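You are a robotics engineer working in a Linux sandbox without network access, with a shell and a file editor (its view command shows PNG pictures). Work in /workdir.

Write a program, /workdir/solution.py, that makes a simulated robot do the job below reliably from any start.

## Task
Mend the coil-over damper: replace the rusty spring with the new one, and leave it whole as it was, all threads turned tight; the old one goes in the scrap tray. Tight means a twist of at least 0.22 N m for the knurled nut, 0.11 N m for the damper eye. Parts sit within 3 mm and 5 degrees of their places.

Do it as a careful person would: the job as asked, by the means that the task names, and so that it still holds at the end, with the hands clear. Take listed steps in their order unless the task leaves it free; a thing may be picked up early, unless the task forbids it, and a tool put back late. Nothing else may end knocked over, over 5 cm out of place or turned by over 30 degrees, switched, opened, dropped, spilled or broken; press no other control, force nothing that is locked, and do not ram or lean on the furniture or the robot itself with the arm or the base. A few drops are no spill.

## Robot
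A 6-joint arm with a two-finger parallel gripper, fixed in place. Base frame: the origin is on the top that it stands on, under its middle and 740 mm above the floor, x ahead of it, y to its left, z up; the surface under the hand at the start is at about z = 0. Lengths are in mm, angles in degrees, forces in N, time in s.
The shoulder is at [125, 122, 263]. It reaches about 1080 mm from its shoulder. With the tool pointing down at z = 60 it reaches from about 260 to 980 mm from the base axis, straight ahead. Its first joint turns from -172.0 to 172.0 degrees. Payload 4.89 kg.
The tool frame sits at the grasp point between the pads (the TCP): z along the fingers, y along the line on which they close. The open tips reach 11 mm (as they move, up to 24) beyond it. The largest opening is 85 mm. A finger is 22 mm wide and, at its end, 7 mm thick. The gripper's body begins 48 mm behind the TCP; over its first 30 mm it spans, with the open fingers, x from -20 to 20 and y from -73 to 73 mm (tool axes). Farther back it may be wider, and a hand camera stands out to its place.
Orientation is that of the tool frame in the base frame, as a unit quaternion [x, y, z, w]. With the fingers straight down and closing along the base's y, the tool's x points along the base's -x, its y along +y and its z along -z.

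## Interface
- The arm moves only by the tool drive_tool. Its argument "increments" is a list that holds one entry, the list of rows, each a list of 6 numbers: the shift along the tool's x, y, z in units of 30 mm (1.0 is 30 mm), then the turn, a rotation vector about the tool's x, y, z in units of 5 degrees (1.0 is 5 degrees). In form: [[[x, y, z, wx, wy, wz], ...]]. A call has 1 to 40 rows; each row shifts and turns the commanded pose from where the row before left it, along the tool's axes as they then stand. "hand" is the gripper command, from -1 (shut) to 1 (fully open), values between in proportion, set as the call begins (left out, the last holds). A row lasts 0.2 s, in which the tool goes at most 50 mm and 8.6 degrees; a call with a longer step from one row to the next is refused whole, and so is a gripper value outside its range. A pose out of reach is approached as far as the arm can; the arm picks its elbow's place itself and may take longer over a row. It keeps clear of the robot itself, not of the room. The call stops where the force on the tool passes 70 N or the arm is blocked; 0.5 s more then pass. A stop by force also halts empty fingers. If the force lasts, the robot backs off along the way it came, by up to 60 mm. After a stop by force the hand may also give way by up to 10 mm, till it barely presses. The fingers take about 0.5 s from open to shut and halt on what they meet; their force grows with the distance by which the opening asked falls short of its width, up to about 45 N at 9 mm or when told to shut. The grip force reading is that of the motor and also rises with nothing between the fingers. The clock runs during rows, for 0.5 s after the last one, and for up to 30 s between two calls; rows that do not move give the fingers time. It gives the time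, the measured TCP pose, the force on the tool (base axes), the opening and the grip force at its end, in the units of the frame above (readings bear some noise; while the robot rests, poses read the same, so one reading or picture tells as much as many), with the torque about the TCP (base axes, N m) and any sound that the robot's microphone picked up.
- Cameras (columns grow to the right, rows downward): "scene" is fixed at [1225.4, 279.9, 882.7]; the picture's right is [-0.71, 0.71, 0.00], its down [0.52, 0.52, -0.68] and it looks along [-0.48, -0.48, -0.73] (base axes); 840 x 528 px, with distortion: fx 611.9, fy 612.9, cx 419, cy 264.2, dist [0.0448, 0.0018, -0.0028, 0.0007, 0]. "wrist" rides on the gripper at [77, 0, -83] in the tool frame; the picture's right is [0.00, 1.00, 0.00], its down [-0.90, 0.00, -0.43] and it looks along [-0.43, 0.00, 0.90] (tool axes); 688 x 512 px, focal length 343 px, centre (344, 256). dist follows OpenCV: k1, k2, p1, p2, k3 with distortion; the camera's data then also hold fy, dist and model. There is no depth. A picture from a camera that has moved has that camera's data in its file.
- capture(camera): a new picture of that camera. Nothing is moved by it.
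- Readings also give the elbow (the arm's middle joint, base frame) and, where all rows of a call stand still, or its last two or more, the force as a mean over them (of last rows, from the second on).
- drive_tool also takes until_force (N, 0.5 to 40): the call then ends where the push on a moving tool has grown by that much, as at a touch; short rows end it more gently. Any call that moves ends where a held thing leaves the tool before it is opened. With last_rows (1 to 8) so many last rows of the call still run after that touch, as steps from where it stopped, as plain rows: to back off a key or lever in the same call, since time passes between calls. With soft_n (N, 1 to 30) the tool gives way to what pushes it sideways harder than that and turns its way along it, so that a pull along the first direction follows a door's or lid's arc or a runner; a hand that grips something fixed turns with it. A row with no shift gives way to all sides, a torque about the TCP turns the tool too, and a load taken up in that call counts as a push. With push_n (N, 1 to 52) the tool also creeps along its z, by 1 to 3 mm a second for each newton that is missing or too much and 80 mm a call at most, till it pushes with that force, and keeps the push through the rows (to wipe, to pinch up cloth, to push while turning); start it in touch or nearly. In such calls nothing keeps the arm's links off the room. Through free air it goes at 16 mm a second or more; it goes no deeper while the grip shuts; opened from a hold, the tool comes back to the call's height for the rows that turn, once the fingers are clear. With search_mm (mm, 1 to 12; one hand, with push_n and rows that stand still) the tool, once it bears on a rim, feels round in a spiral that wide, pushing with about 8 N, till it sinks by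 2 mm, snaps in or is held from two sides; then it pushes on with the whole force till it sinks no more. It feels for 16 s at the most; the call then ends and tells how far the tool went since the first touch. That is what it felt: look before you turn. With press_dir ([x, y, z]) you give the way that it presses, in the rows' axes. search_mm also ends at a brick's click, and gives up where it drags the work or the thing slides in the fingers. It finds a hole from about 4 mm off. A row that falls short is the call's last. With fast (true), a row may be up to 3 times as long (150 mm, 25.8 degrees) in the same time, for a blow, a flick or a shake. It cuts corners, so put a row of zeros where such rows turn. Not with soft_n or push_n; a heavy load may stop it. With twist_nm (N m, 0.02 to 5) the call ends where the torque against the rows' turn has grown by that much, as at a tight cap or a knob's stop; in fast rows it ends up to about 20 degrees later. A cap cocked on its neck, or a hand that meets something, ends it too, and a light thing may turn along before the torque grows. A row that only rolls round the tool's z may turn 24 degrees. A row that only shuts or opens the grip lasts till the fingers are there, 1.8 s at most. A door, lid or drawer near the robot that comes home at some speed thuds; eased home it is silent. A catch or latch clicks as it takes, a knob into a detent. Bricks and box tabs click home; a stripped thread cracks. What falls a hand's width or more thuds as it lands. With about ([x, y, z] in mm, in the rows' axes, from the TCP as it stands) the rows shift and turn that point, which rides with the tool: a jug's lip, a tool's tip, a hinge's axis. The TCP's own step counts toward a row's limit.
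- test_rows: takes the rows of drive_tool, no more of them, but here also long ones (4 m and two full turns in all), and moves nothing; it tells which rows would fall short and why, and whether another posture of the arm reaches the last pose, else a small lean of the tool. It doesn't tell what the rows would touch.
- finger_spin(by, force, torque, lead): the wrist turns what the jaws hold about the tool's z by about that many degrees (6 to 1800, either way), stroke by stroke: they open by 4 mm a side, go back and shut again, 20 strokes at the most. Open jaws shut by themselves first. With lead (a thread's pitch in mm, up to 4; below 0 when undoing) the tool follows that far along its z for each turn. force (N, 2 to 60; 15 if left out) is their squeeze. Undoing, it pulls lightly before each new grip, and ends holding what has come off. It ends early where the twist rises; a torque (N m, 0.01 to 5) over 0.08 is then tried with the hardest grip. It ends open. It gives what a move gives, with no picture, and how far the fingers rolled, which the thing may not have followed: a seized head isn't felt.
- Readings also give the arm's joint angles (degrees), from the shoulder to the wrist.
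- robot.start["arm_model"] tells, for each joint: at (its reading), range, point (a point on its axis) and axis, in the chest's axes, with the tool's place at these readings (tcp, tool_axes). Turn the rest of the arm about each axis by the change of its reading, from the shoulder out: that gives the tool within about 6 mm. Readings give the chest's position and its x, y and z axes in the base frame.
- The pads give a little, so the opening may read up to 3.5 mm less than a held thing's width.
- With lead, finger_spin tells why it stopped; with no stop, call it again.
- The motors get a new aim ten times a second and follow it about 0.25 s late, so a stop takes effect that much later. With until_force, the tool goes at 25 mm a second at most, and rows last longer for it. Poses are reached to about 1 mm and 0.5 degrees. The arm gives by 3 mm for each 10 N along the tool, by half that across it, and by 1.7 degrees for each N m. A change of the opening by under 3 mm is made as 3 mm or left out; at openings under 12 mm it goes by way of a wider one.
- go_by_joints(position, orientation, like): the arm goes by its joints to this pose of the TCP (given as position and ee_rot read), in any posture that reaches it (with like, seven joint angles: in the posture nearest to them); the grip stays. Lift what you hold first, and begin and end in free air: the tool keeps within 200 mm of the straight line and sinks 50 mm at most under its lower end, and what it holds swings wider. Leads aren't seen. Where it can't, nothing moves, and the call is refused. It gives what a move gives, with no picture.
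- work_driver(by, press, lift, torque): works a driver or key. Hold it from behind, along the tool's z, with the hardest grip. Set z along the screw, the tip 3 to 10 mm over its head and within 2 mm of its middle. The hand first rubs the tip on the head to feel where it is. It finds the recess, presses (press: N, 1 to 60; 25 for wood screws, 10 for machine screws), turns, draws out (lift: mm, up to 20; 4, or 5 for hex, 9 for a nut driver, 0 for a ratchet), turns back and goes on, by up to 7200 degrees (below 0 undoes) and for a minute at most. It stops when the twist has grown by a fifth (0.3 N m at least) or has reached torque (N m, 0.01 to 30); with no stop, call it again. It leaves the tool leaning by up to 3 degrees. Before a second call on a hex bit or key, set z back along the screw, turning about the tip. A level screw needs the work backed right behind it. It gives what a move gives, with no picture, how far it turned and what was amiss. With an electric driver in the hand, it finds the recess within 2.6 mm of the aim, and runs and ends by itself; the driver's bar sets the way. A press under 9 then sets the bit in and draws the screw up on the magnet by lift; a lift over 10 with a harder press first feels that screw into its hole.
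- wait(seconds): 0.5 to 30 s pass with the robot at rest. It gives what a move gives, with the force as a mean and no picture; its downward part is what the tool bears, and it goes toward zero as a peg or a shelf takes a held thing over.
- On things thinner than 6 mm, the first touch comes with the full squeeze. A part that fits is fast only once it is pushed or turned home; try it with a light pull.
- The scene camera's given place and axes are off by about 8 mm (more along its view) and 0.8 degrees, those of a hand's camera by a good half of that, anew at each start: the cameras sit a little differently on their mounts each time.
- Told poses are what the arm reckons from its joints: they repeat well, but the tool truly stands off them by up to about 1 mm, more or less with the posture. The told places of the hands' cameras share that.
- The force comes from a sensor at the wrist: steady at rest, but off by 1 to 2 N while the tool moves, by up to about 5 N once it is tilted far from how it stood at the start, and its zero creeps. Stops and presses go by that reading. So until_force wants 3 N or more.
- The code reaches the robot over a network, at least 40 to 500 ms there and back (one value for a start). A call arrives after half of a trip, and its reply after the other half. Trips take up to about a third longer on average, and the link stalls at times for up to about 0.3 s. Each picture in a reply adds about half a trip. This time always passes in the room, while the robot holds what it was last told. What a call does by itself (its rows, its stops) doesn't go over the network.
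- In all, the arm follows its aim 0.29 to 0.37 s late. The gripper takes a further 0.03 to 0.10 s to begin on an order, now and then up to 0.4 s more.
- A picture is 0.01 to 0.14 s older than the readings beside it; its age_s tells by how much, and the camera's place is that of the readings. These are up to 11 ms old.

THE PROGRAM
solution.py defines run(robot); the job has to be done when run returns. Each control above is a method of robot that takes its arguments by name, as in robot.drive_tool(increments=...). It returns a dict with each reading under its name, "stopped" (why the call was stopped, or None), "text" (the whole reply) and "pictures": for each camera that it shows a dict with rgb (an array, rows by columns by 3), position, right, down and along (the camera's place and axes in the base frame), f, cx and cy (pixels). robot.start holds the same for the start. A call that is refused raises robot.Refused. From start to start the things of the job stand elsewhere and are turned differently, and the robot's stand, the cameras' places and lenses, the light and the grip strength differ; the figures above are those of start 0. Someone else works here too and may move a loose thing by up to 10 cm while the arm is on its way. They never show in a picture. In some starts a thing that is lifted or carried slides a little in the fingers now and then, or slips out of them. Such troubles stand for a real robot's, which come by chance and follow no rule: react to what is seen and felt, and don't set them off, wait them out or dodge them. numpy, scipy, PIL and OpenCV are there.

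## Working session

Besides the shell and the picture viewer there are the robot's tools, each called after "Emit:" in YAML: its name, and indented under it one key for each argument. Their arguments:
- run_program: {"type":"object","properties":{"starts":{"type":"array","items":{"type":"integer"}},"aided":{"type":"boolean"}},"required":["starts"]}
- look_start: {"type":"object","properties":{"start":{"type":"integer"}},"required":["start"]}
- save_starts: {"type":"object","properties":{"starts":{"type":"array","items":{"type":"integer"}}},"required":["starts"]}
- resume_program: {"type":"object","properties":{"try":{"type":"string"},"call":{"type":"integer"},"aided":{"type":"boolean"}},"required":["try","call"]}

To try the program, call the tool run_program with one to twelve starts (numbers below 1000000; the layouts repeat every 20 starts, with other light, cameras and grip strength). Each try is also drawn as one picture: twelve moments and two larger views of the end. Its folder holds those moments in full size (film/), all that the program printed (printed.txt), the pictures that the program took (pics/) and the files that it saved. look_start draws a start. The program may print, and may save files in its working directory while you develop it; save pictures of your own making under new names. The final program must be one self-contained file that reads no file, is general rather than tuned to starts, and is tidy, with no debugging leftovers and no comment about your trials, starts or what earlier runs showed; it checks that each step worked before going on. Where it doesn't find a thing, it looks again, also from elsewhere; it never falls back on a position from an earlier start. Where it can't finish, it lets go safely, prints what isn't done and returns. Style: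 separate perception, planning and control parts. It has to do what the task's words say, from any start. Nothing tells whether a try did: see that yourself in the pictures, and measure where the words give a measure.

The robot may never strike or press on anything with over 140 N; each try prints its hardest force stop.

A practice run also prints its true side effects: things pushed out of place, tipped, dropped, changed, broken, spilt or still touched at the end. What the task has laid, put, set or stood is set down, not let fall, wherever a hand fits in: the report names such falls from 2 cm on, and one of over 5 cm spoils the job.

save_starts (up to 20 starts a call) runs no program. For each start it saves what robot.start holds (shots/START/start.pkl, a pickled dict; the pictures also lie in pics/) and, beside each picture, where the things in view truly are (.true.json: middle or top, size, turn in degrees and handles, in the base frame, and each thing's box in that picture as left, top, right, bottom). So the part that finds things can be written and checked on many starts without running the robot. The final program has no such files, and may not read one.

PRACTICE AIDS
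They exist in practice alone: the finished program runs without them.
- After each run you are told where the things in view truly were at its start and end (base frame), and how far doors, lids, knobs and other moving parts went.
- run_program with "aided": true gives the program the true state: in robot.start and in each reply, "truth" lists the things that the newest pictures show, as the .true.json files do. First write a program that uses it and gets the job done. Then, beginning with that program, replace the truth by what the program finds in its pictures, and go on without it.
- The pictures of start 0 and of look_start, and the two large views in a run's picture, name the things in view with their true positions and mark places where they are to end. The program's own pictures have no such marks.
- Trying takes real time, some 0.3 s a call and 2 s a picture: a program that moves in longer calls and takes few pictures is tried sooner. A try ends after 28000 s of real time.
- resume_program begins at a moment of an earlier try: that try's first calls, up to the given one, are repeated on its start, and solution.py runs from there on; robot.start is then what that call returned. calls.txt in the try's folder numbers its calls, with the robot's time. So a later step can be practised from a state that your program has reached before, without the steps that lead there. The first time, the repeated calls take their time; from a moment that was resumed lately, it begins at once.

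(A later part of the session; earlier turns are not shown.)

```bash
            done = not self.state['stopped'] and 'out of reach' not in self.state['text']
            if done and 'push_n' not in options:
                for row in batch:
                    self.aim = self.aim @ frame(row[:3] * 30, row[3:] * 5)
            else:
                self.aim, self.readings = self.pose, 1
            if self.width and self.gap < self.width - 6:
                self.width = None
                raise Setback('the part slipped out of the fingers')
            if not done:
                return False
        return True

    def follow(self, poses, still=0, **options):
        steps = [inv(before) @ after for before, after in zip([self.aim, *poses], poses)]
        rows = [[*(step[:3, 3] / 30), *(turn_of(step) / 5)] for step in steps]
        return self.send(rows + [self.STILL] * still, **options)

    def fly(self, poses, **options):
        """Follow poses through free air, where the measured pose also tells about the commanded one."""
        if not self.follow(poses, still=1, **options):
            raise Setback('the arm was stopped on its way')
        self.readings += 1
        gain, error = max(0.15, 1 / self.readings), inv(self.aim) @ self.pose
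        self.aim = self.aim @ frame(gain * error[:3, 3], gain * turn_of(error))

    def feel(self, goal, step=3, force=4):
        """Go slowly toward a pose; True if something was touched on the way."""
        return not self.follow(glide(self.aim, goal, step), still=1, until_force=force)

    def lift(self, height, step=10, still=0):
        return self.follow(glide(self.aim, rise(height) @ self.aim, step), still)

    def roll(self, angle, step=23, still=0, **options):
        """Turn about the tool's own axis, anticlockwise as seen from above."""
        count = max(1, math.ceil(abs(angle) / step))
        return self.send([[0, 0, 0, 0, 0, -angle / count / 5]] * count + [self.STILL] * still, **options)

    def search(self, radius, force):
        self.send([self.STILL] * 5, push_n=force, search_mm=radius,
                  press_dir=(-self.aim[2, :3]).round(3).tolist())

    def open(self, gap):
        self.width = None
        self.send([self.STILL] * 3, hand=min(1.0, gap / 42.5 - 1))

    def grip(self, width):
        self.send([self.STILL] * 4, hand=-1.0)
        if abs(self.gap - width) > 4:
            raise Setback('the fingers did not close on the part')
        self.width = self.gap

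    def wait(self, seconds):
        self.state = self.robot.wait(seconds=seconds)


class Mechanic:
    """The job itself: looks, has the planner choose, moves the arm and checks what came of it."""

    def __init__(self, robot):
        self.robot, self.arm, self.world = robot, Arm(robot), World()
        self.planner = Planner(self.world, Kinematics(robot.start))
        self.mount = np.eye(4)
        self.load = None        # (part, its pose in the tool frame)
        self.last_seen = {}     # where parts were that have to be looked for

    # ---- moving and looking

    def travel(self, goal):
        path = self.planner.route(self.arm.aim, goal, self.arm.gap, self.load)
        if path is None:
            raise Setback('there is no clear way')
        self.arm.fly(path)

    def look(self, hide_load=False):
        tool = self.arm.pose
        screens = [(fingers(round(self.arm.gap)), tool)]
        if hide_load:
            screens.append((self.load[0].solid, tool @ self.load[1]))
        return View(self.robot.capture(camera='wrist')['pictures']['wrist'], screens, self.mount)

    def look_from(self, tool):
        self.travel(tool)
        return self.look()

    def spot_damper(self):
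        """A first idea of the damper's place, from the fixed camera or else by looking round."""
        guess = find_damper([View(self.robot.capture(camera='scene')['pictures']['scene'])])
        here = self.arm.aim[:3, 3].clip((-np.inf, -np.inf, 430))
        for turn in (0, -50, 50, -100, 100):
            if guess is None:
                guess = find_damper([self.look_from(posture(here, easy_yaw(here) + turn))])
        if guess is None:
            raise Setback('the damper is not to be seen')
        return guess[:3, 3]

    def survey(self):
        """Find the things on the bench and calibrate the hand camera on the damper."""
        world = self.world
        world.things.clear()
        self.mount = np.eye(4)
        guess = self.spot_damper()
        facing, views = frame(guess, (0, 0, heading(guess))), []
        damper = leaflet = tray = None
        for offset in ((-170, 0), (-40, 100), (-70, -70), (-260, 120), (-260, -100)):
            views.append(self.look_from(posture(apply(facing, (*offset, 430)), heading(guess))))
            damper = find_damper(views) if len(views) > 1 else None
            if damper is not None:
                screens = [(part.solid, damper @ rise(part.seat)) for part in (EYE, RETAINER, OLD_SPRING)]
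                leaflet = find_leaflet(views, damper[:3, 3], screens)
                tray = find_tray(views, damper[:3, 3], 600, screens)
                if leaflet is not None and tray is not None:
                    break
        if damper is None or tray is None:
            raise Setback('the damper and the scrap tray are not both to be seen')
        if leaflet is not None:
            world.things['leaflet'] = LEAFLET, leaflet
        middle = easy_yaw(damper[:3, 3])
        near = [self.look_from(posture((*damper[:2, 3], 320), middle + turn)) for turn in (-45, 135)]
        damper, self.mount, quality = calibrate(near, damper)
        if quality > 0.5:
            near += [self.look_from(posture((*damper[:2, 3], 215), middle + turn)) for turn in (135, 45, -45, -135)]
            damper, self.mount, quality = calibrate(near, damper)
        if quality < 0.5:
            raise Setback('the damper does not look as expected')
        for view in views:
            view.pose = view.told @ self.mount
        views += near[:2]
        world.things['damper'] = DAMPER, damper
        for part in (OLD_SPRING, RETAINER, NUT, EYE):
            world.put(part, damper @ rise(part.seat))
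        world.things['tray'] = TRAY, settle(views, TRAY_OUTLINE, tray, world.bodies())[0]
        spring = find_part(views, NEW_SPRING, [scatter(damper[:3, 3], 600, 5, NEW_SPRING.rests[0])], world.bodies())
        if spring[1] > 0.5:
            world.put(NEW_SPRING, spring[0])
        world.bench = bare_bench(views, damper[:3, 3], world.bodies())
        self.last_seen[NEW_SPRING] = damper[:3, 3]
        self.locate(NEW_SPRING)

    def places(self, part, centre, radius, step):
        """Sets of poses that a part may have come to: on the bench round a point, or on the rod."""
        upright = part.rests[0]
        on_rod = [self.world.pose('damper') @ rise(height) @ rest
                  for height in np.arange(part.seat, ROD_TOP + 1, 2) for rest in upright]
        return [scatter(centre, radius, step, rests) for rests in part.rests] + [np.array(on_rod)]

    def locate(self, part):
        """Make sure that a part's pose is known, looking for it from more and more places."""
        if part in self.world.things:
            return
        centre, tried = self.last_seen[part], []
        ring = [(0, 0, 0), (0, 0, 130), (0, 0, -130)] + [(*(200 * way), 0) for way in circle(6)]
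        for x, y, turn in ring:
            point = centre + (x, y, 0)
            point = point * min(1, 820 / norm(point[:2]))
            tool = posture((*point[:2], 330), easy_yaw(point) + turn)
            if min(self.planner.clearance(tool, 85)) < 15:
                continue
            view = self.look_from(tool)
            poses = np.vstack(self.places(part, centre, 450, max(5, part.solid.radius / 5)))
            for _ in range(2):
                for other in tried:
                    poses = poses[norm(poses[:, :2, 3] - other, axis=1) > 50]
                guess = hunt([view], [(part.solid, np.eye(4))], poses, self.world.bodies())
                if guess is None:
                    break
                if self.inspect(part, apply(guess, part.solid.middle)):
                    return
                tried.append(guess[:2, 3])
            tried = tried[-2:]
        raise Setback(f'the {part.name} is not to be seen')

    def inspect(self, part, point):
        """Look closely at a point from two sides and note the part's pose if it is there."""
        tools = list(itertools.islice(self.planner.vantages(point), 5))
        if not tools:
            return False
        other = max(tools, key=lambda tool: norm(turn_of(tool @ inv(tools[0]))) - tool[2, 3] / 2)
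        views, screens = [self.look_from(tool) for tool in (other, tools[0])], self.world.bodies()
        pose, quality = find_part(views, part, self.places(part, point, 70, 3), screens)
        if pose is None:
            return False
        free, free_quality = settle(views, part.solid, pose, screens, (5, 5, 8, 15, 15, 15), (20, 14, 10, 6, 4, 3, 2))
        if free_quality > quality + 0.15:
            pose, quality = free, free_quality
        if quality > 0.35:
            self.world.put(part, pose)
        return quality > 0.35

    def recheck(self, part):
        """Look at a part from where the hand is and update its pose; returns how far off that was."""
        known, view, screens = self.world.pose(part), [self.look()], self.world.bodies(part)
        pose, quality = settle(view, part.solid, known, screens)
        if quality < 0.45 and not self.world.on_rod(known):
            pose, quality = find_part(view, part, [scatter(known[:3, 3], 140, 3, part.rests[0])], screens)
        if quality < 0.35:
            self.lose(part)
            raise Setback(f'the {part.name} is not where it was')
        if part.round and tilt(pose) < 1:
            pose = frame(pose[:3, 3], turn_of(known))
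        self.world.put(part, pose)
        return norm(apply(pose, part.solid.corners) - apply(known, part.solid.corners), axis=1).max()

    def lose(self, part):
        self.last_seen[part] = apply(self.world.things.pop(part)[1], part.solid.middle)

    def tray_moved(self):
        known = self.world.pose('tray')
        pose = find_tray([self.look(hide_load=True)], known[:3, 3], 140, self.world.bodies('tray'))
        if pose is None or norm(pose[:2, 3] - known[:2, 3]) < 12:
            return False
        self.world.things['tray'] = TRAY, pose
        return True

    # ---- taking and setting down

    def take(self, part, choose):
        """Grip a part as choose() plans it and lift it clear; returns the plan."""
        arm, world = self.arm, self.world
        self.locate(part)
        on_rod, plan, steady = world.on_rod(world.pose(part)), choose(), False
        for _ in range(6):
            if plan is None:
                raise Setback(f'the {part.name} cannot be gripped where it is')
            if steady and norm(plan.tool[:2, 3] - arm.aim[:2, 3]) < 6 and norm(turn_of(plan.tool @ inv(arm.aim))) < 12:
                break
            lift = part.solid.heights(world.pose(part))[1] + 16 - fingers(round(plan.gap)).heights(plan.tool)[0]
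            if abs(arm.gap - plan.gap) > 3:
                arm.open(plan.gap)
            self.travel(rise(lift) @ plan.tool)
            steady = on_rod and part.thread or self.recheck(part) < 6
            plan = choose()
        else:
            raise Setback(f'the {part.name} does not keep still')
        arm.fly(glide(arm.aim, rise(arm.aim[2, 3] - plan.tool[2, 3]) @ plan.tool))
        if arm.feel(plan.tool):
            self.planner.balked.append(plan.tool)
            self.lose(part)
            raise Setback(f'the fingers met something on the way to the {part.name}')
        if on_rod and part.thread:
            plan.hold = self.unscrew(part)
        else:
            if self.recheck(part) > 5:
                raise Setback(f'the {part.name} has moved')
            arm.grip(plan.width)
        del world.things[part]
        self.load = part, plan.hold
        foot = part.solid.heights(arm.aim @ plan.hold)[0]
        if not arm.lift(max(25, ROD_TOP + 15 - foot) if on_rod else 25, step=8):
            raise Setback(f'the {part.name} is caught')
        return plan

    def carry(self, goal, lift):
        """Bring the held part to hang this far over a pose, allowing for how it sits in the fingers."""
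        part, hold = self.load
        self.travel(rise(lift) @ goal @ inv(hold))
        self.load = part, measure_hold(self.look(), part, self.arm.pose, hold)
        self.arm.fly(glide(self.arm.aim, rise(lift) @ goal @ inv(self.load[1]), 5))

    def foot(self):
        part, hold = self.load
        return part.solid.heights(self.arm.pose @ hold)[0]

    def lower(self, floor, slack):
        """Lower the held part till it touches; True if that was about at the floor's height."""
        arm = self.arm
        touched = self.foot() - floor > 8 and arm.feel(rise(floor + 6 - self.foot()) @ arm.aim)
        touched = touched or arm.feel(rise(floor - slack - 3 - self.foot()) @ arm.aim, step=1.2, force=3)
        return touched and abs(self.foot() - floor) < slack

    def release(self):
        """Open the fingers, rise clear of the part and see that it has stayed."""
        arm, (part, hold) = self.arm, self.load
        pose, self.load = arm.pose @ hold, None
        self.world.put(part, pose)
        arm.open(min(85, arm.gap + 16))
        top = max(part.solid.heights(pose)[1], ROD_TOP * self.world.on_rod(pose))
        arm.lift(top + 16 - fingers(round(arm.gap)).heights(arm.aim)[0])

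    def set_down(self, goal):
        part = self.load[0]
        self.carry(goal, 28)
        if not self.lower(0, 8):
            self.world.bench[1][norm(self.world.bench[0] - goal[:3, 3], axis=1) < 80] = 0
            raise Setback('something is in the way on the bench')
        self.release()
        pose = self.world.pose(part)
        self.world.put(part, frame((*(apply(pose, part.solid.middle) - apply(goal, part.solid.middle))[:2], 0)) @ goal)
        self.recheck(part)

    def bench_goals(self, part, rests, reach):
        return [frame(spot) @ rest for spot in self.world.free_spots(part, 4, reach) for rest in rests]

    def plan_to_bench(self, part, swings, rests=None, reach=95):
        rests = rests or [spin(yaw) for yaw in range(0, 360, 15)]
        goals = self.bench_goals(part, rests, reach)
        return self.planner.transfer(part, goals, swings, self.arm.aim, len(swings) == 1) if goals else None

    def rearrange(self, part):
        """Bring a part that lies badly to open bench: upright if that can be done, else on its side."""
        def choose():
            swings = range(-90, 91, 15) if part.reversible else range(-135, 136, 15)
            return self.plan_to_bench(part, swings, reach=130) or self.plan_to_bench(part, swings, part.rests[1], 150)

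        self.set_down(self.take(part, choose).goal)

    def take_for(self, part, choose):
        """Take a part as choose() plans it, first rearranging it as often as that needs."""
        for _ in range(3):
            self.locate(part)
            if choose() is None:
                self.rearrange(part)
        return self.take(part, choose)

    # ---- threads

    def stroke_start(self, part, yaw, way):
        """The tool's yaw at which a part with this yaw is gripped for the longest stroke this way (+1, -1)."""
        end = self.arm.yaw_limits()[way < 0]
        return end if part.round else end + way * (way * (yaw - end) % 180)

    def regrip(self, part, foot, yaw, way):
        """Let go of a part on its thread, wind the wrist back and grip it again, square on the rod."""
        arm = self.arm
        grasp, width = part.grasp()
        arm.open(max(part.widths) + 14)
        start = self.stroke_start(part, yaw, way)
        arm.roll(start - angles(arm.aim)[0])
        arm.fly(glide(arm.aim, frame((*self.world.pose('damper')[:2, 3], foot), (0, 0, start)) @ grasp, 5))
        arm.grip(width)
        return inv(grasp)

    def is_fast(self, extra=0.0):
        """Try with a light pull whether the held part is on its thread; it stays raised if it is not."""
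        arm = self.arm
        height = arm.aim[2, 3] + extra
        arm.lift(extra + 2.5, still=3)
        if arm.pose[2, 3] - height > 1.5 and arm.lift_force > -3.5:
            return False
        arm.lift(-2.5)
        return True

    def unscrew(self, part):
        """Undo a part stroke by stroke till it is free; returns its pose in the tool frame."""
        arm, thread, pose = self.arm, part.thread, self.world.pose(part)
        foot, yaw = pose[2, 3], heading(pose[:, 0])
        for _ in range(int(2 * thread.turns) + 6):
            hold = self.regrip(part, foot, yaw, 1)
            angle = arm.yaw_limits()[1] - angles(arm.aim)[0]
            if not arm.roll(angle):
                raise Setback(f'the {part.name} does not turn')
            lead = thread.pitch * angle / 360
            foot, yaw = min(foot + lead, max(foot, part.seat + thread.pitch * thread.turns)), angles(arm.aim)[0]
            self.world.put(part, frame((*pose[:2, 3], foot), (0, 0, yaw)))
            if not self.is_fast(lead):
                return hold
        raise Setback(f'the {part.name} does not come off')

    def start_thread(self, part):
        """Turn the held part, which rests on its thread, about the rod till it is fast; returns the angle."""
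        arm, axis = self.arm, frame(self.world.pose('damper')[:3, 3])
        angle = angles(arm.aim)[0] - arm.yaw_limits()[0]
        arm.lift(-0.8)
        turns = np.linspace(0, angle, math.ceil(angle / 8) + 1)[1:]
        arm.follow([axis @ rise(-part.thread.pitch * turn / 360) @ spin(-turn) @ inv(axis) @ arm.aim for turn in turns],
                   twist_nm=part.thread.torque)
        arm.lift(0.8)
        if not self.is_fast():
            raise Setback(f'the thread of the {part.name} did not take')
        return angle

    def screw_home(self, part, left):
        """Turn a part that is on its thread, with about this angle left, till it is tight."""
        arm, thread = self.arm, part.thread
        for _ in range(int(2 * thread.turns) + 6):
            hold = self.regrip(part, part.seat + thread.pitch * max(0, left) / 360, angles(arm.aim)[0], -1)
            self.load = part, hold
            start, end = angles(arm.aim)[0], arm.yaw_limits()[0]
            quick = np.clip(left - 55, 0, start - end)
            arm.lift(-thread.pitch * np.clip(left, 0, start - end) / 360)
            guard = {'twist_nm': thread.torque / 2}
            if not (arm.roll(-quick, **guard) and arm.roll(end - angles(arm.aim)[0], 5, **guard)):
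                while arm.twist < thread.torque and angles(arm.aim)[0] > end + 2:
                    arm.roll(-2, still=1)
                if arm.twist >= thread.torque:
                    return left - (start - angles(arm.aim)[0])
            left -= start - angles(arm.aim)[0]
        raise Setback(f'the {part.name} does not get tight')

    # ---- the steps of the job

    def remove(self, part):
        """Take a part off the damper and park it on the bench."""
        self.locate(part)
        if self.world.on_rod(self.world.pose(part)):
            plan = self.take(part, lambda: self.plan_to_bench(part, [0]))
            yaw = easy_yaw(plan.goal[:3, 3]) + heading((posture((0, 0, 0), 0) @ plan.hold)[:, 0])
            self.set_down(frame(plan.goal[:3, 3], (0, 0, yaw)))

    def scrap(self, part):
        """Set a part down in the scrap tray."""
        def goals():
            rests = [spin(yaw) for yaw in range(0, 360, 15)] + part.rests[1]
            tray = self.world.pose('tray')
            spots = sorted(box((0, -25, 25), [0], [TRAY_FLOOR]), key=lambda spot: norm(apply(tray, spot)) + 2 * abs(spot[0]))
            return [tray @ frame(spot) @ rest for spot in spots for rest in rests]

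        goal = self.take_for(part, lambda: self.planner.transfer(part, goals(), range(-90, 91, 15), self.arm.aim)).goal
        in_tray = inv(self.world.pose('tray')) @ goal
        for _ in range(3):
            self.carry(self.world.pose('tray') @ in_tray, 52)
            if not self.tray_moved():
                down = self.lower(TRAY_FLOOR, 8)
                if not self.tray_moved() and down:
                    break
                self.arm.lift(TRAY_FLOOR + 52 - self.foot())
        else:
            raise Setback(f'the {part.name} does not go into the tray')
        self.release()
        self.recheck(part)
        if not self.world.in_tray(part, self.world.pose(part)):
            raise Setback(f'the {part.name} is not in the tray')

    def fit(self, part):
        """Put a part on the damper, and turn it tight if it has a thread."""
        arm, world, damper, thread = self.arm, self.world, self.world.pose('damper'), part.thread
        floor = part.seat + (thread.pitch * thread.turns if thread else 0)
        goals = [damper @ rise(floor) @ spin(yaw) for yaw in range(0, 360, 15 if part.round else 180)]
        swings = (0, -15, 15, -30, 30) if part is NEW_SPRING else [0]
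        plan = self.take_for(part, lambda: self.planner.transfer(part, goals, swings, arm.aim, len(swings) == 1))
        goal = plan.goal
        if thread:
            self.travel(rise(ROD_TOP + 12 - floor) @ goal @ inv(plan.hold))
            yaw = self.stroke_start(part, heading(damper[:, 0]), -1)
            goal = nudge(goal, goal[:3, 3], 0, (0, 0, yaw - angles(goal @ inv(plan.hold))[0]))
        for attempt in range(3):
            self.carry(goal, ROD_TOP + 12 - floor)
            if self.lower(floor, 2.8):
                break
            arm.search(3, 8)
            if self.foot() < floor + 2.8 or self.lower(floor, 2.8):
                break
            arm.lift(ROD_TOP + 12 - self.foot())
        else:
            raise Setback(f'the {part.name} does not go onto the damper')
        if thread:
            self.screw_home(part, 360 * thread.turns - self.start_thread(part))
        self.release()
        pose, quality = settle([self.look()], part.solid, world.pose(part), world.bodies(part), (1, 1, 3, 0, 0, 5))
        world.put(part, pose)
        if quality < 0.3 or abs(pose[2, 3] - part.seat) > 3.5 or norm(pose[:2, 3] - damper[:2, 3]) > 3:
            self.lose(part)
            raise Setback(f'the {part.name} does not sit as it should')

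    def recover(self):
        """After a setback: leave the hand empty and in free air, without letting anything fall."""
        arm = self.arm
        if self.load and arm.width:
            part, hold = self.load
            if self.world.on_rod(arm.pose @ hold) and self.foot() < ROD_TOP and part.thread and self.is_fast():
                self.release()
            else:
                arm.lift(ROD_TOP + 15 - self.foot() if self.world.on_rod(arm.pose @ hold) else 30)
                rest = part.rests[0][0] if tilt(arm.pose @ hold) < 45 else part.rests[1][0]
                goals = self.bench_goals(part, [spin(yaw) @ rest for yaw in range(0, 360, 30)], 95)
                goals.sort(key=lambda goal: norm(turn_of(goal @ inv(arm.pose @ hold))))
                self.set_down(goals[0])
            return
        if self.load:
            self.last_seen[self.load[0]] = arm.pose[:3, 3]
            self.world.things.pop(self.load[0], None)
            self.load = None
            arm.wait(4)
        arm.open(min(85, arm.gap + 12))
        arm.lift(max(0, min(90, 260 - arm.aim[2, 3])))
        arm.open(85)

    def withdraw(self):
        point = self.arm.aim[:3, 3] * min(1, 620 / norm(self.arm.aim[:2, 3]))
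        self.travel(posture((*point[:2], 400), easy_yaw(point)))

    def persist(self, step, *arguments):
        """Do a step, trying again after setbacks; returns None, or what went wrong last."""
        trouble = None
        for _ in range(6):
            try:
                if trouble:
                    self.recover()
                step(*arguments)
                return None
            except (Setback, self.robot.Refused) as error:
                trouble = str(error)
                print(f'Setback: {trouble}.')
        return trouble


def run(robot):
    mechanic = Mechanic(robot)
    steps = [('find the damper, the new spring and the tray', mechanic.survey)]
    steps += [(f'take off the {part.name}', mechanic.remove, part) for part in (EYE, NUT, RETAINER)]
    steps += [('put the rusty spring in the scrap tray', mechanic.scrap, OLD_SPRING)]
    steps += [(f'fit the {part.name}', mechanic.fit, part) for part in (NEW_SPRING, RETAINER, NUT, EYE)]
    for index, (_, *step) in enumerate(steps):
        trouble = mechanic.persist(*step)
        if trouble:
            mechanic.persist(mechanic.recover)
            print(f'Stopped: {trouble}. Not done: ' + '; '.join(name for name, *_ in steps[index:]) + '.')
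            break
    else:
        print('The damper is mended and the rusty spring is in the scrap tray.')
    mechanic.persist(mechanic.withdraw)
E
cat > dev/hooks.py <<'E'


# ---- development hooks (never part of the final program)
import pickle as _pk, time as _tm, traceback as _tb
DROP = {}      # e.g. {('new spring', 1): (fraction of the travel, )}
class _Proxy:
    def __init__(s, robot):
        s.r = robot; s.Refused = robot.Refused; s.start = robot.start; s.n = 0; s.truth = {}; s.last = robot.start; s.pics = 0
    def note(s, r):
        s.n += 1
        for t in r.get('truth') or []:
            if 'centre' in t: s.truth[t['name']] = t
        if 'position' in r: s.last = r
        return r
    def drive_tool(s, **k):
        r = s.note(s.r.drive_tool(**k)); rows = k['increments'][0]
        o = {a: b for a, b in k.items() if a != 'increments'}
        ex = [x[:160] for x in r['text'].split('\n') if not x.startswith(('time_s','position','ee_rot','wrist_force','ft_torque','finger_gap','grasp_force','joint','elbow','chest','truth','mean force'))]
        tool = frame(r['position'], Rotation.from_quat(r['ee_rot']).as_rotvec(degrees=True)); y, l = angles(tool)
        _log(f"      #{s.n} t={r['time_s']} rows={len(rows)} {o} p={r['position']} yaw={y:.1f} lean={np.round(l,1).tolist()} F={r.get('mean force', r['wrist_force'])} T={r['ft_torque'][2]} gap={r['finger_gap']} {ex if r['stopped'] or 'search_mm' in o or 'reach' in r['text'] else ''}")
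        return r
    def capture(s, **k):
        r = s.note(s.r.capture(**k)); s.pics += 1
        _pk.dump({'pic': r['pictures'][k['camera']], 'state': {a: b for a, b in s.last.items() if a not in ('pictures', 'truth')}, 'truth': r.get('truth'), 'mount': _M[0].mount, 'things': {getattr(a, 'name', a): b[1] for a, b in _M[0].world.things.items()}, 'load': _M[0].load and (_M[0].load[0].name, _M[0].load[1])}, open(f'v{s.pics:03d}.pkl', 'wb'))
        _log(f"      #{s.n} picture v{s.pics:03d}"); return r
    def wait(s, **k): return s.note(s.r.wait(**k))
_LOG = []; _M = []
def _log(x):
    if not _LOG: _LOG.append(open('log.txt', 'w'))
    _LOG[0].write(x + '\n'); _LOG[0].flush()
def _fmt(x):
    if isinstance(x, Part): return x.name
    if isinstance(x, Plan): return f'Plan(tool={_fmt(x.tool)} gap={x.gap} goal={_fmt(x.goal)} end={_fmt(x.goal @ inv(x.hold))})'
    if isinstance(x, np.ndarray) and x.shape == (4, 4):
        if tilt(x) > 115: y, l = angles(x); return f'<{np.round(x[:3,3],1).tolist()} yaw {y:.0f} lean {np.round(l).tolist()}>'
        return f'<{np.round(x[:3,3],1).tolist()} head {heading(x[:,0]):.1f} tilt {tilt(x):.1f}>'
    if isinstance(x, tuple): return '(' + ', '.join(map(_fmt, x)) + ')'
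    if isinstance(x, (float, np.floating)): return f'{x:.2f}'
    if isinstance(x, np.ndarray): return str(np.round(x, 1).tolist())[:80]
    return type(x).__name__ if isinstance(x, (list, Solid, View)) or callable(x) else str(x)[:80]
def _truth(part):
    m = _M[0]; t = m.robot.truth.get(part.name)
    pose = m.arm.pose @ m.load[1] if m.load and m.load[0] is part else m.world.pose(part)
    if t is None or pose is None: return ''
    return f" TRUE {t['centre']} yaw {t['yaw']} tilt {t.get('tilt')} err {np.round(apply(pose, part.solid.middle) - t['centre'], 1).tolist()}"
def _wrap(owner, name):
    f = owner[name] if isinstance(owner, dict) else getattr(owner, name)
    def g(*a, **k):
        t0 = _tm.process_time(); args = a if isinstance(owner, dict) else a[1:]
        top = name in ('survey', 'remove', 'scrap', 'fit', 'recover', 'rearrange', 'unscrew', 'inspect')
        if top: _log(f"== {name} {_fmt(args)} at call {_M[0].robot.n}")
        try: r = f(*a, **k)
        except Setback as e: _log(f'  !! {name}: {e}'); raise
        part = next((x for x in args if isinstance(x, Part)), _M[0].load[0] if _M[0].load else None)
        _log(f"  {name}({part.name if part else ''}) -> {_fmt(r)} [{_tm.process_time()-t0:.1f}s]" + (_truth(part) if part and owner is Mechanic else '') + (f' foot {_M[0].foot():.1f}' if name == 'lower' else ''))
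        return r
    if isinstance(owner, dict): owner[name] = g
    else: setattr(owner, name, g)
for _n in 'survey remove scrap fit recover rearrange unscrew inspect recheck carry lower start_thread screw_home tray_moved take'.split(): _wrap(Mechanic, _n)
_wrap(Planner, 'transfer')
for _n in 'find_damper calibrate find_leaflet find_tray find_part measure_hold settle'.split(): _wrap(globals(), _n)
_init = Mechanic.__init__
def _init2(s, robot): _M.append(s); _init(s, robot)
Mechanic.__init__ = _init2
_run = run
def run(robot):
    try: _run(_Proxy(robot))
    except Exception: _log(_tb.format_exc()); print(_tb.format_exc()[-900:])
E
cat > dev/build.sh <<'E'
#!/bin/sh
cat /workdir/dev/main.py /workdir/dev/hooks.py "$@" > /workdir/solution.py
E
chmod +x dev/build.sh; dev/build.sh; wc -l dev/main.py
cat > dev/t7.py <<'E'
import sys,pickle,time,glob
sys.path.insert(0,'dev')
from main import *
s=pickle.load(open('shots/1/start.pkl','rb'))
K=Kinematics(s); W=World(); P=Planner(W,K)
print(K.limits, HAND.skin.shape, fingers(85).skin.shape)
t=time.time()
for p,y,l in [((810,-155,215),-180,(0,0)),((810,-155,215),140,(0,0)),((810,-155,215),152,(0,0)),((930,-155,245),0,(0,0)),((950,-155,245),0,(0,0)),((960,-155,30),0,(0,0)),((980,-155,30),0,(0,0)),((1030,-155,83),-8,(30,-4)),((1030,-155,83),-8,(15,-2)),((650,0,30),0,(-55,0)),((650,0,30),90,(0,55)),((650,0,30),-90,(0,-55)),((300,0,30),0,(0,0)),((463,-682,215),-225,(0,0))]:
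    L=K.links(posture(p,y,l)); print(p,y,l,None if L is None else np.round(L[[7,15,23]]).tolist())
print(time.time()-t)
d=frame((810,-155,0)); W.things['damper']=DAMPER,d; W.things['tray']=TRAY,frame((1030,-155,0)); W.things['leaflet']=LEAFLET,frame((925,-287,0),(0,0,1.5))
W.put(OLD_SPRING,d@rise(61)); W.put(NEW_SPRING,frame((873,-232,0)))
cur=posture((700,0,260),0)
def show(pl): print(None if pl is None else [(np.round(x[:3,3]).tolist(),round(angles(x)[0]),np.round(angles(x)[1]).tolist()) for x in (pl.tool,pl.goal@inv(pl.hold))]+[pl.gap], round(time.time()-t,1))
t=time.time(); show(P.transfer(NEW_SPRING,[d@rise(61)@spin(a) for a in range(0,360,15)],(0,-15,15,-30,30),cur))
rests=[spin(yaw) for yaw in range(0, 360, 15)] + OLD_SPRING.rests[1]
t=time.time(); pl=P.transfer(OLD_SPRING,[frame((1030+x,-155,4))@r for x in (0,-25,25) for r in rests],range(-90,91,15),cur); show(pl)
del W.things[OLD_SPRING]
t=time.time(); r=P.route(rise(136)@pl.tool,rise(52)@pl.goal@inv(pl.hold),50,(OLD_SPRING,pl.hold)); print(r and [np.round(x[:3,3]).tolist() for x in r],time.time()-t)
for part in (NEW_SPRING,EYE,NUT,RETAINER):
  for rest in [part.rests[1][k] for k in (0,5,11)]+([part.rests[2][0]] if len(part.rests)>2 else []):
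    W.put(part,frame((650,-20,0))@rest); sw=range(-90, 91, 15) if part.reversible else range(-135, 136, 15)
    t=time.time(); print(part.name,end=' '); pl=P.transfer(part,[frame((680,20,0))@spin(a) for a in range(0,360,15)],sw,cur); show(pl)
    if pl is None: show(P.transfer(part,[frame((680,20,0))@r for r in part.rests[1]],sw,cur))
    del W.things[part]
E
python dev/t7.py
```

```text
1255 dev/main.py
[[-163.6   164.4 ]
 [ -72.05  122.95]
 [ -81.8    60.2 ]
 [-140.84  186.16]
 [-254.01   73.99]
 [-168.68  169.32]] (974, 3) (294, 3)
(810, -155, 215) -180 (0, 0) [[670.0, -236.0, 457.0], [717.0, -118.0, 457.0], [810.0, -155.0, 455.0]]
(810, -155, 215) 140 (0, 0) [[670.0, -236.0, 457.0], [717.0, -118.0, 457.0], [810.0, -155.0, 455.0]]
(810, -155, 215) 152 (0, 0) None
(930, -155, 245) 0 (0, 0) [[794.0, -243.0, 487.0], [835.0, -123.0, 487.0], [930.0, -155.0, 485.0]]
(950, -155, 245) 0 (0, 0) None
(960, -155, 30) 0 (0, 0) [[825.0, -244.0, 272.0], [865.0, -124.0, 272.0], [960.0, -155.0, 270.0]]
(980, -155, 30) 0 (0, 0) None
(1030, -155, 83) -8 (30, -4) [[787.0, -232.0, 242.0], [826.0, -112.0, 242.0], [910.0, -139.0, 290.0]]
(1030, -155, 83) -8 (15, -2) None
(650, 0, 30) 0 (-55, 0) [[770.0, -115.0, 250.0], [791.0, 10.0, 250.0], [847.0, 0.0, 168.0]]
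(650, 0, 30) 90 (0, 55) [[516.0, -266.0, 228.0], [581.0, -157.0, 228.0], [650.0, -197.0, 168.0]]
(650, 0, 30) -90 (0, -55) [[565.0, 61.0, 184.0], [552.0, 188.0, 184.0], [650.0, 197.0, 168.0]]
(300, 0, 30) 0 (0, 0) None
(463, -682, 215) -225 (0, 0) [[309.0, -633.0, 457.0], [427.0, -588.0, 457.0], [463.0, -682.0, 455.0]]
0.030232667922973633
[([873.0, -232.0, 85.0], 0, [0.0, 0.0]), ([810.0, -155.0, 146.0], 0, [0.0, 0.0]), 76] 2.9
None 11.8Traceback (most recent call last):
  File "/workdir/dev/t7.py", line 19, in <module>
    t=time.time(); r=P.route(rise(136)@pl.tool,rise(52)@pl.goal@inv(pl.hold),50,(OLD_SPRING,pl.hold)); print(r and [np.round(x[:3,3]).tolist() for x in r],time.time()-t)
                                       ^^^^^^^
AttributeError: 'NoneType' object has no attribute 'tool'
```

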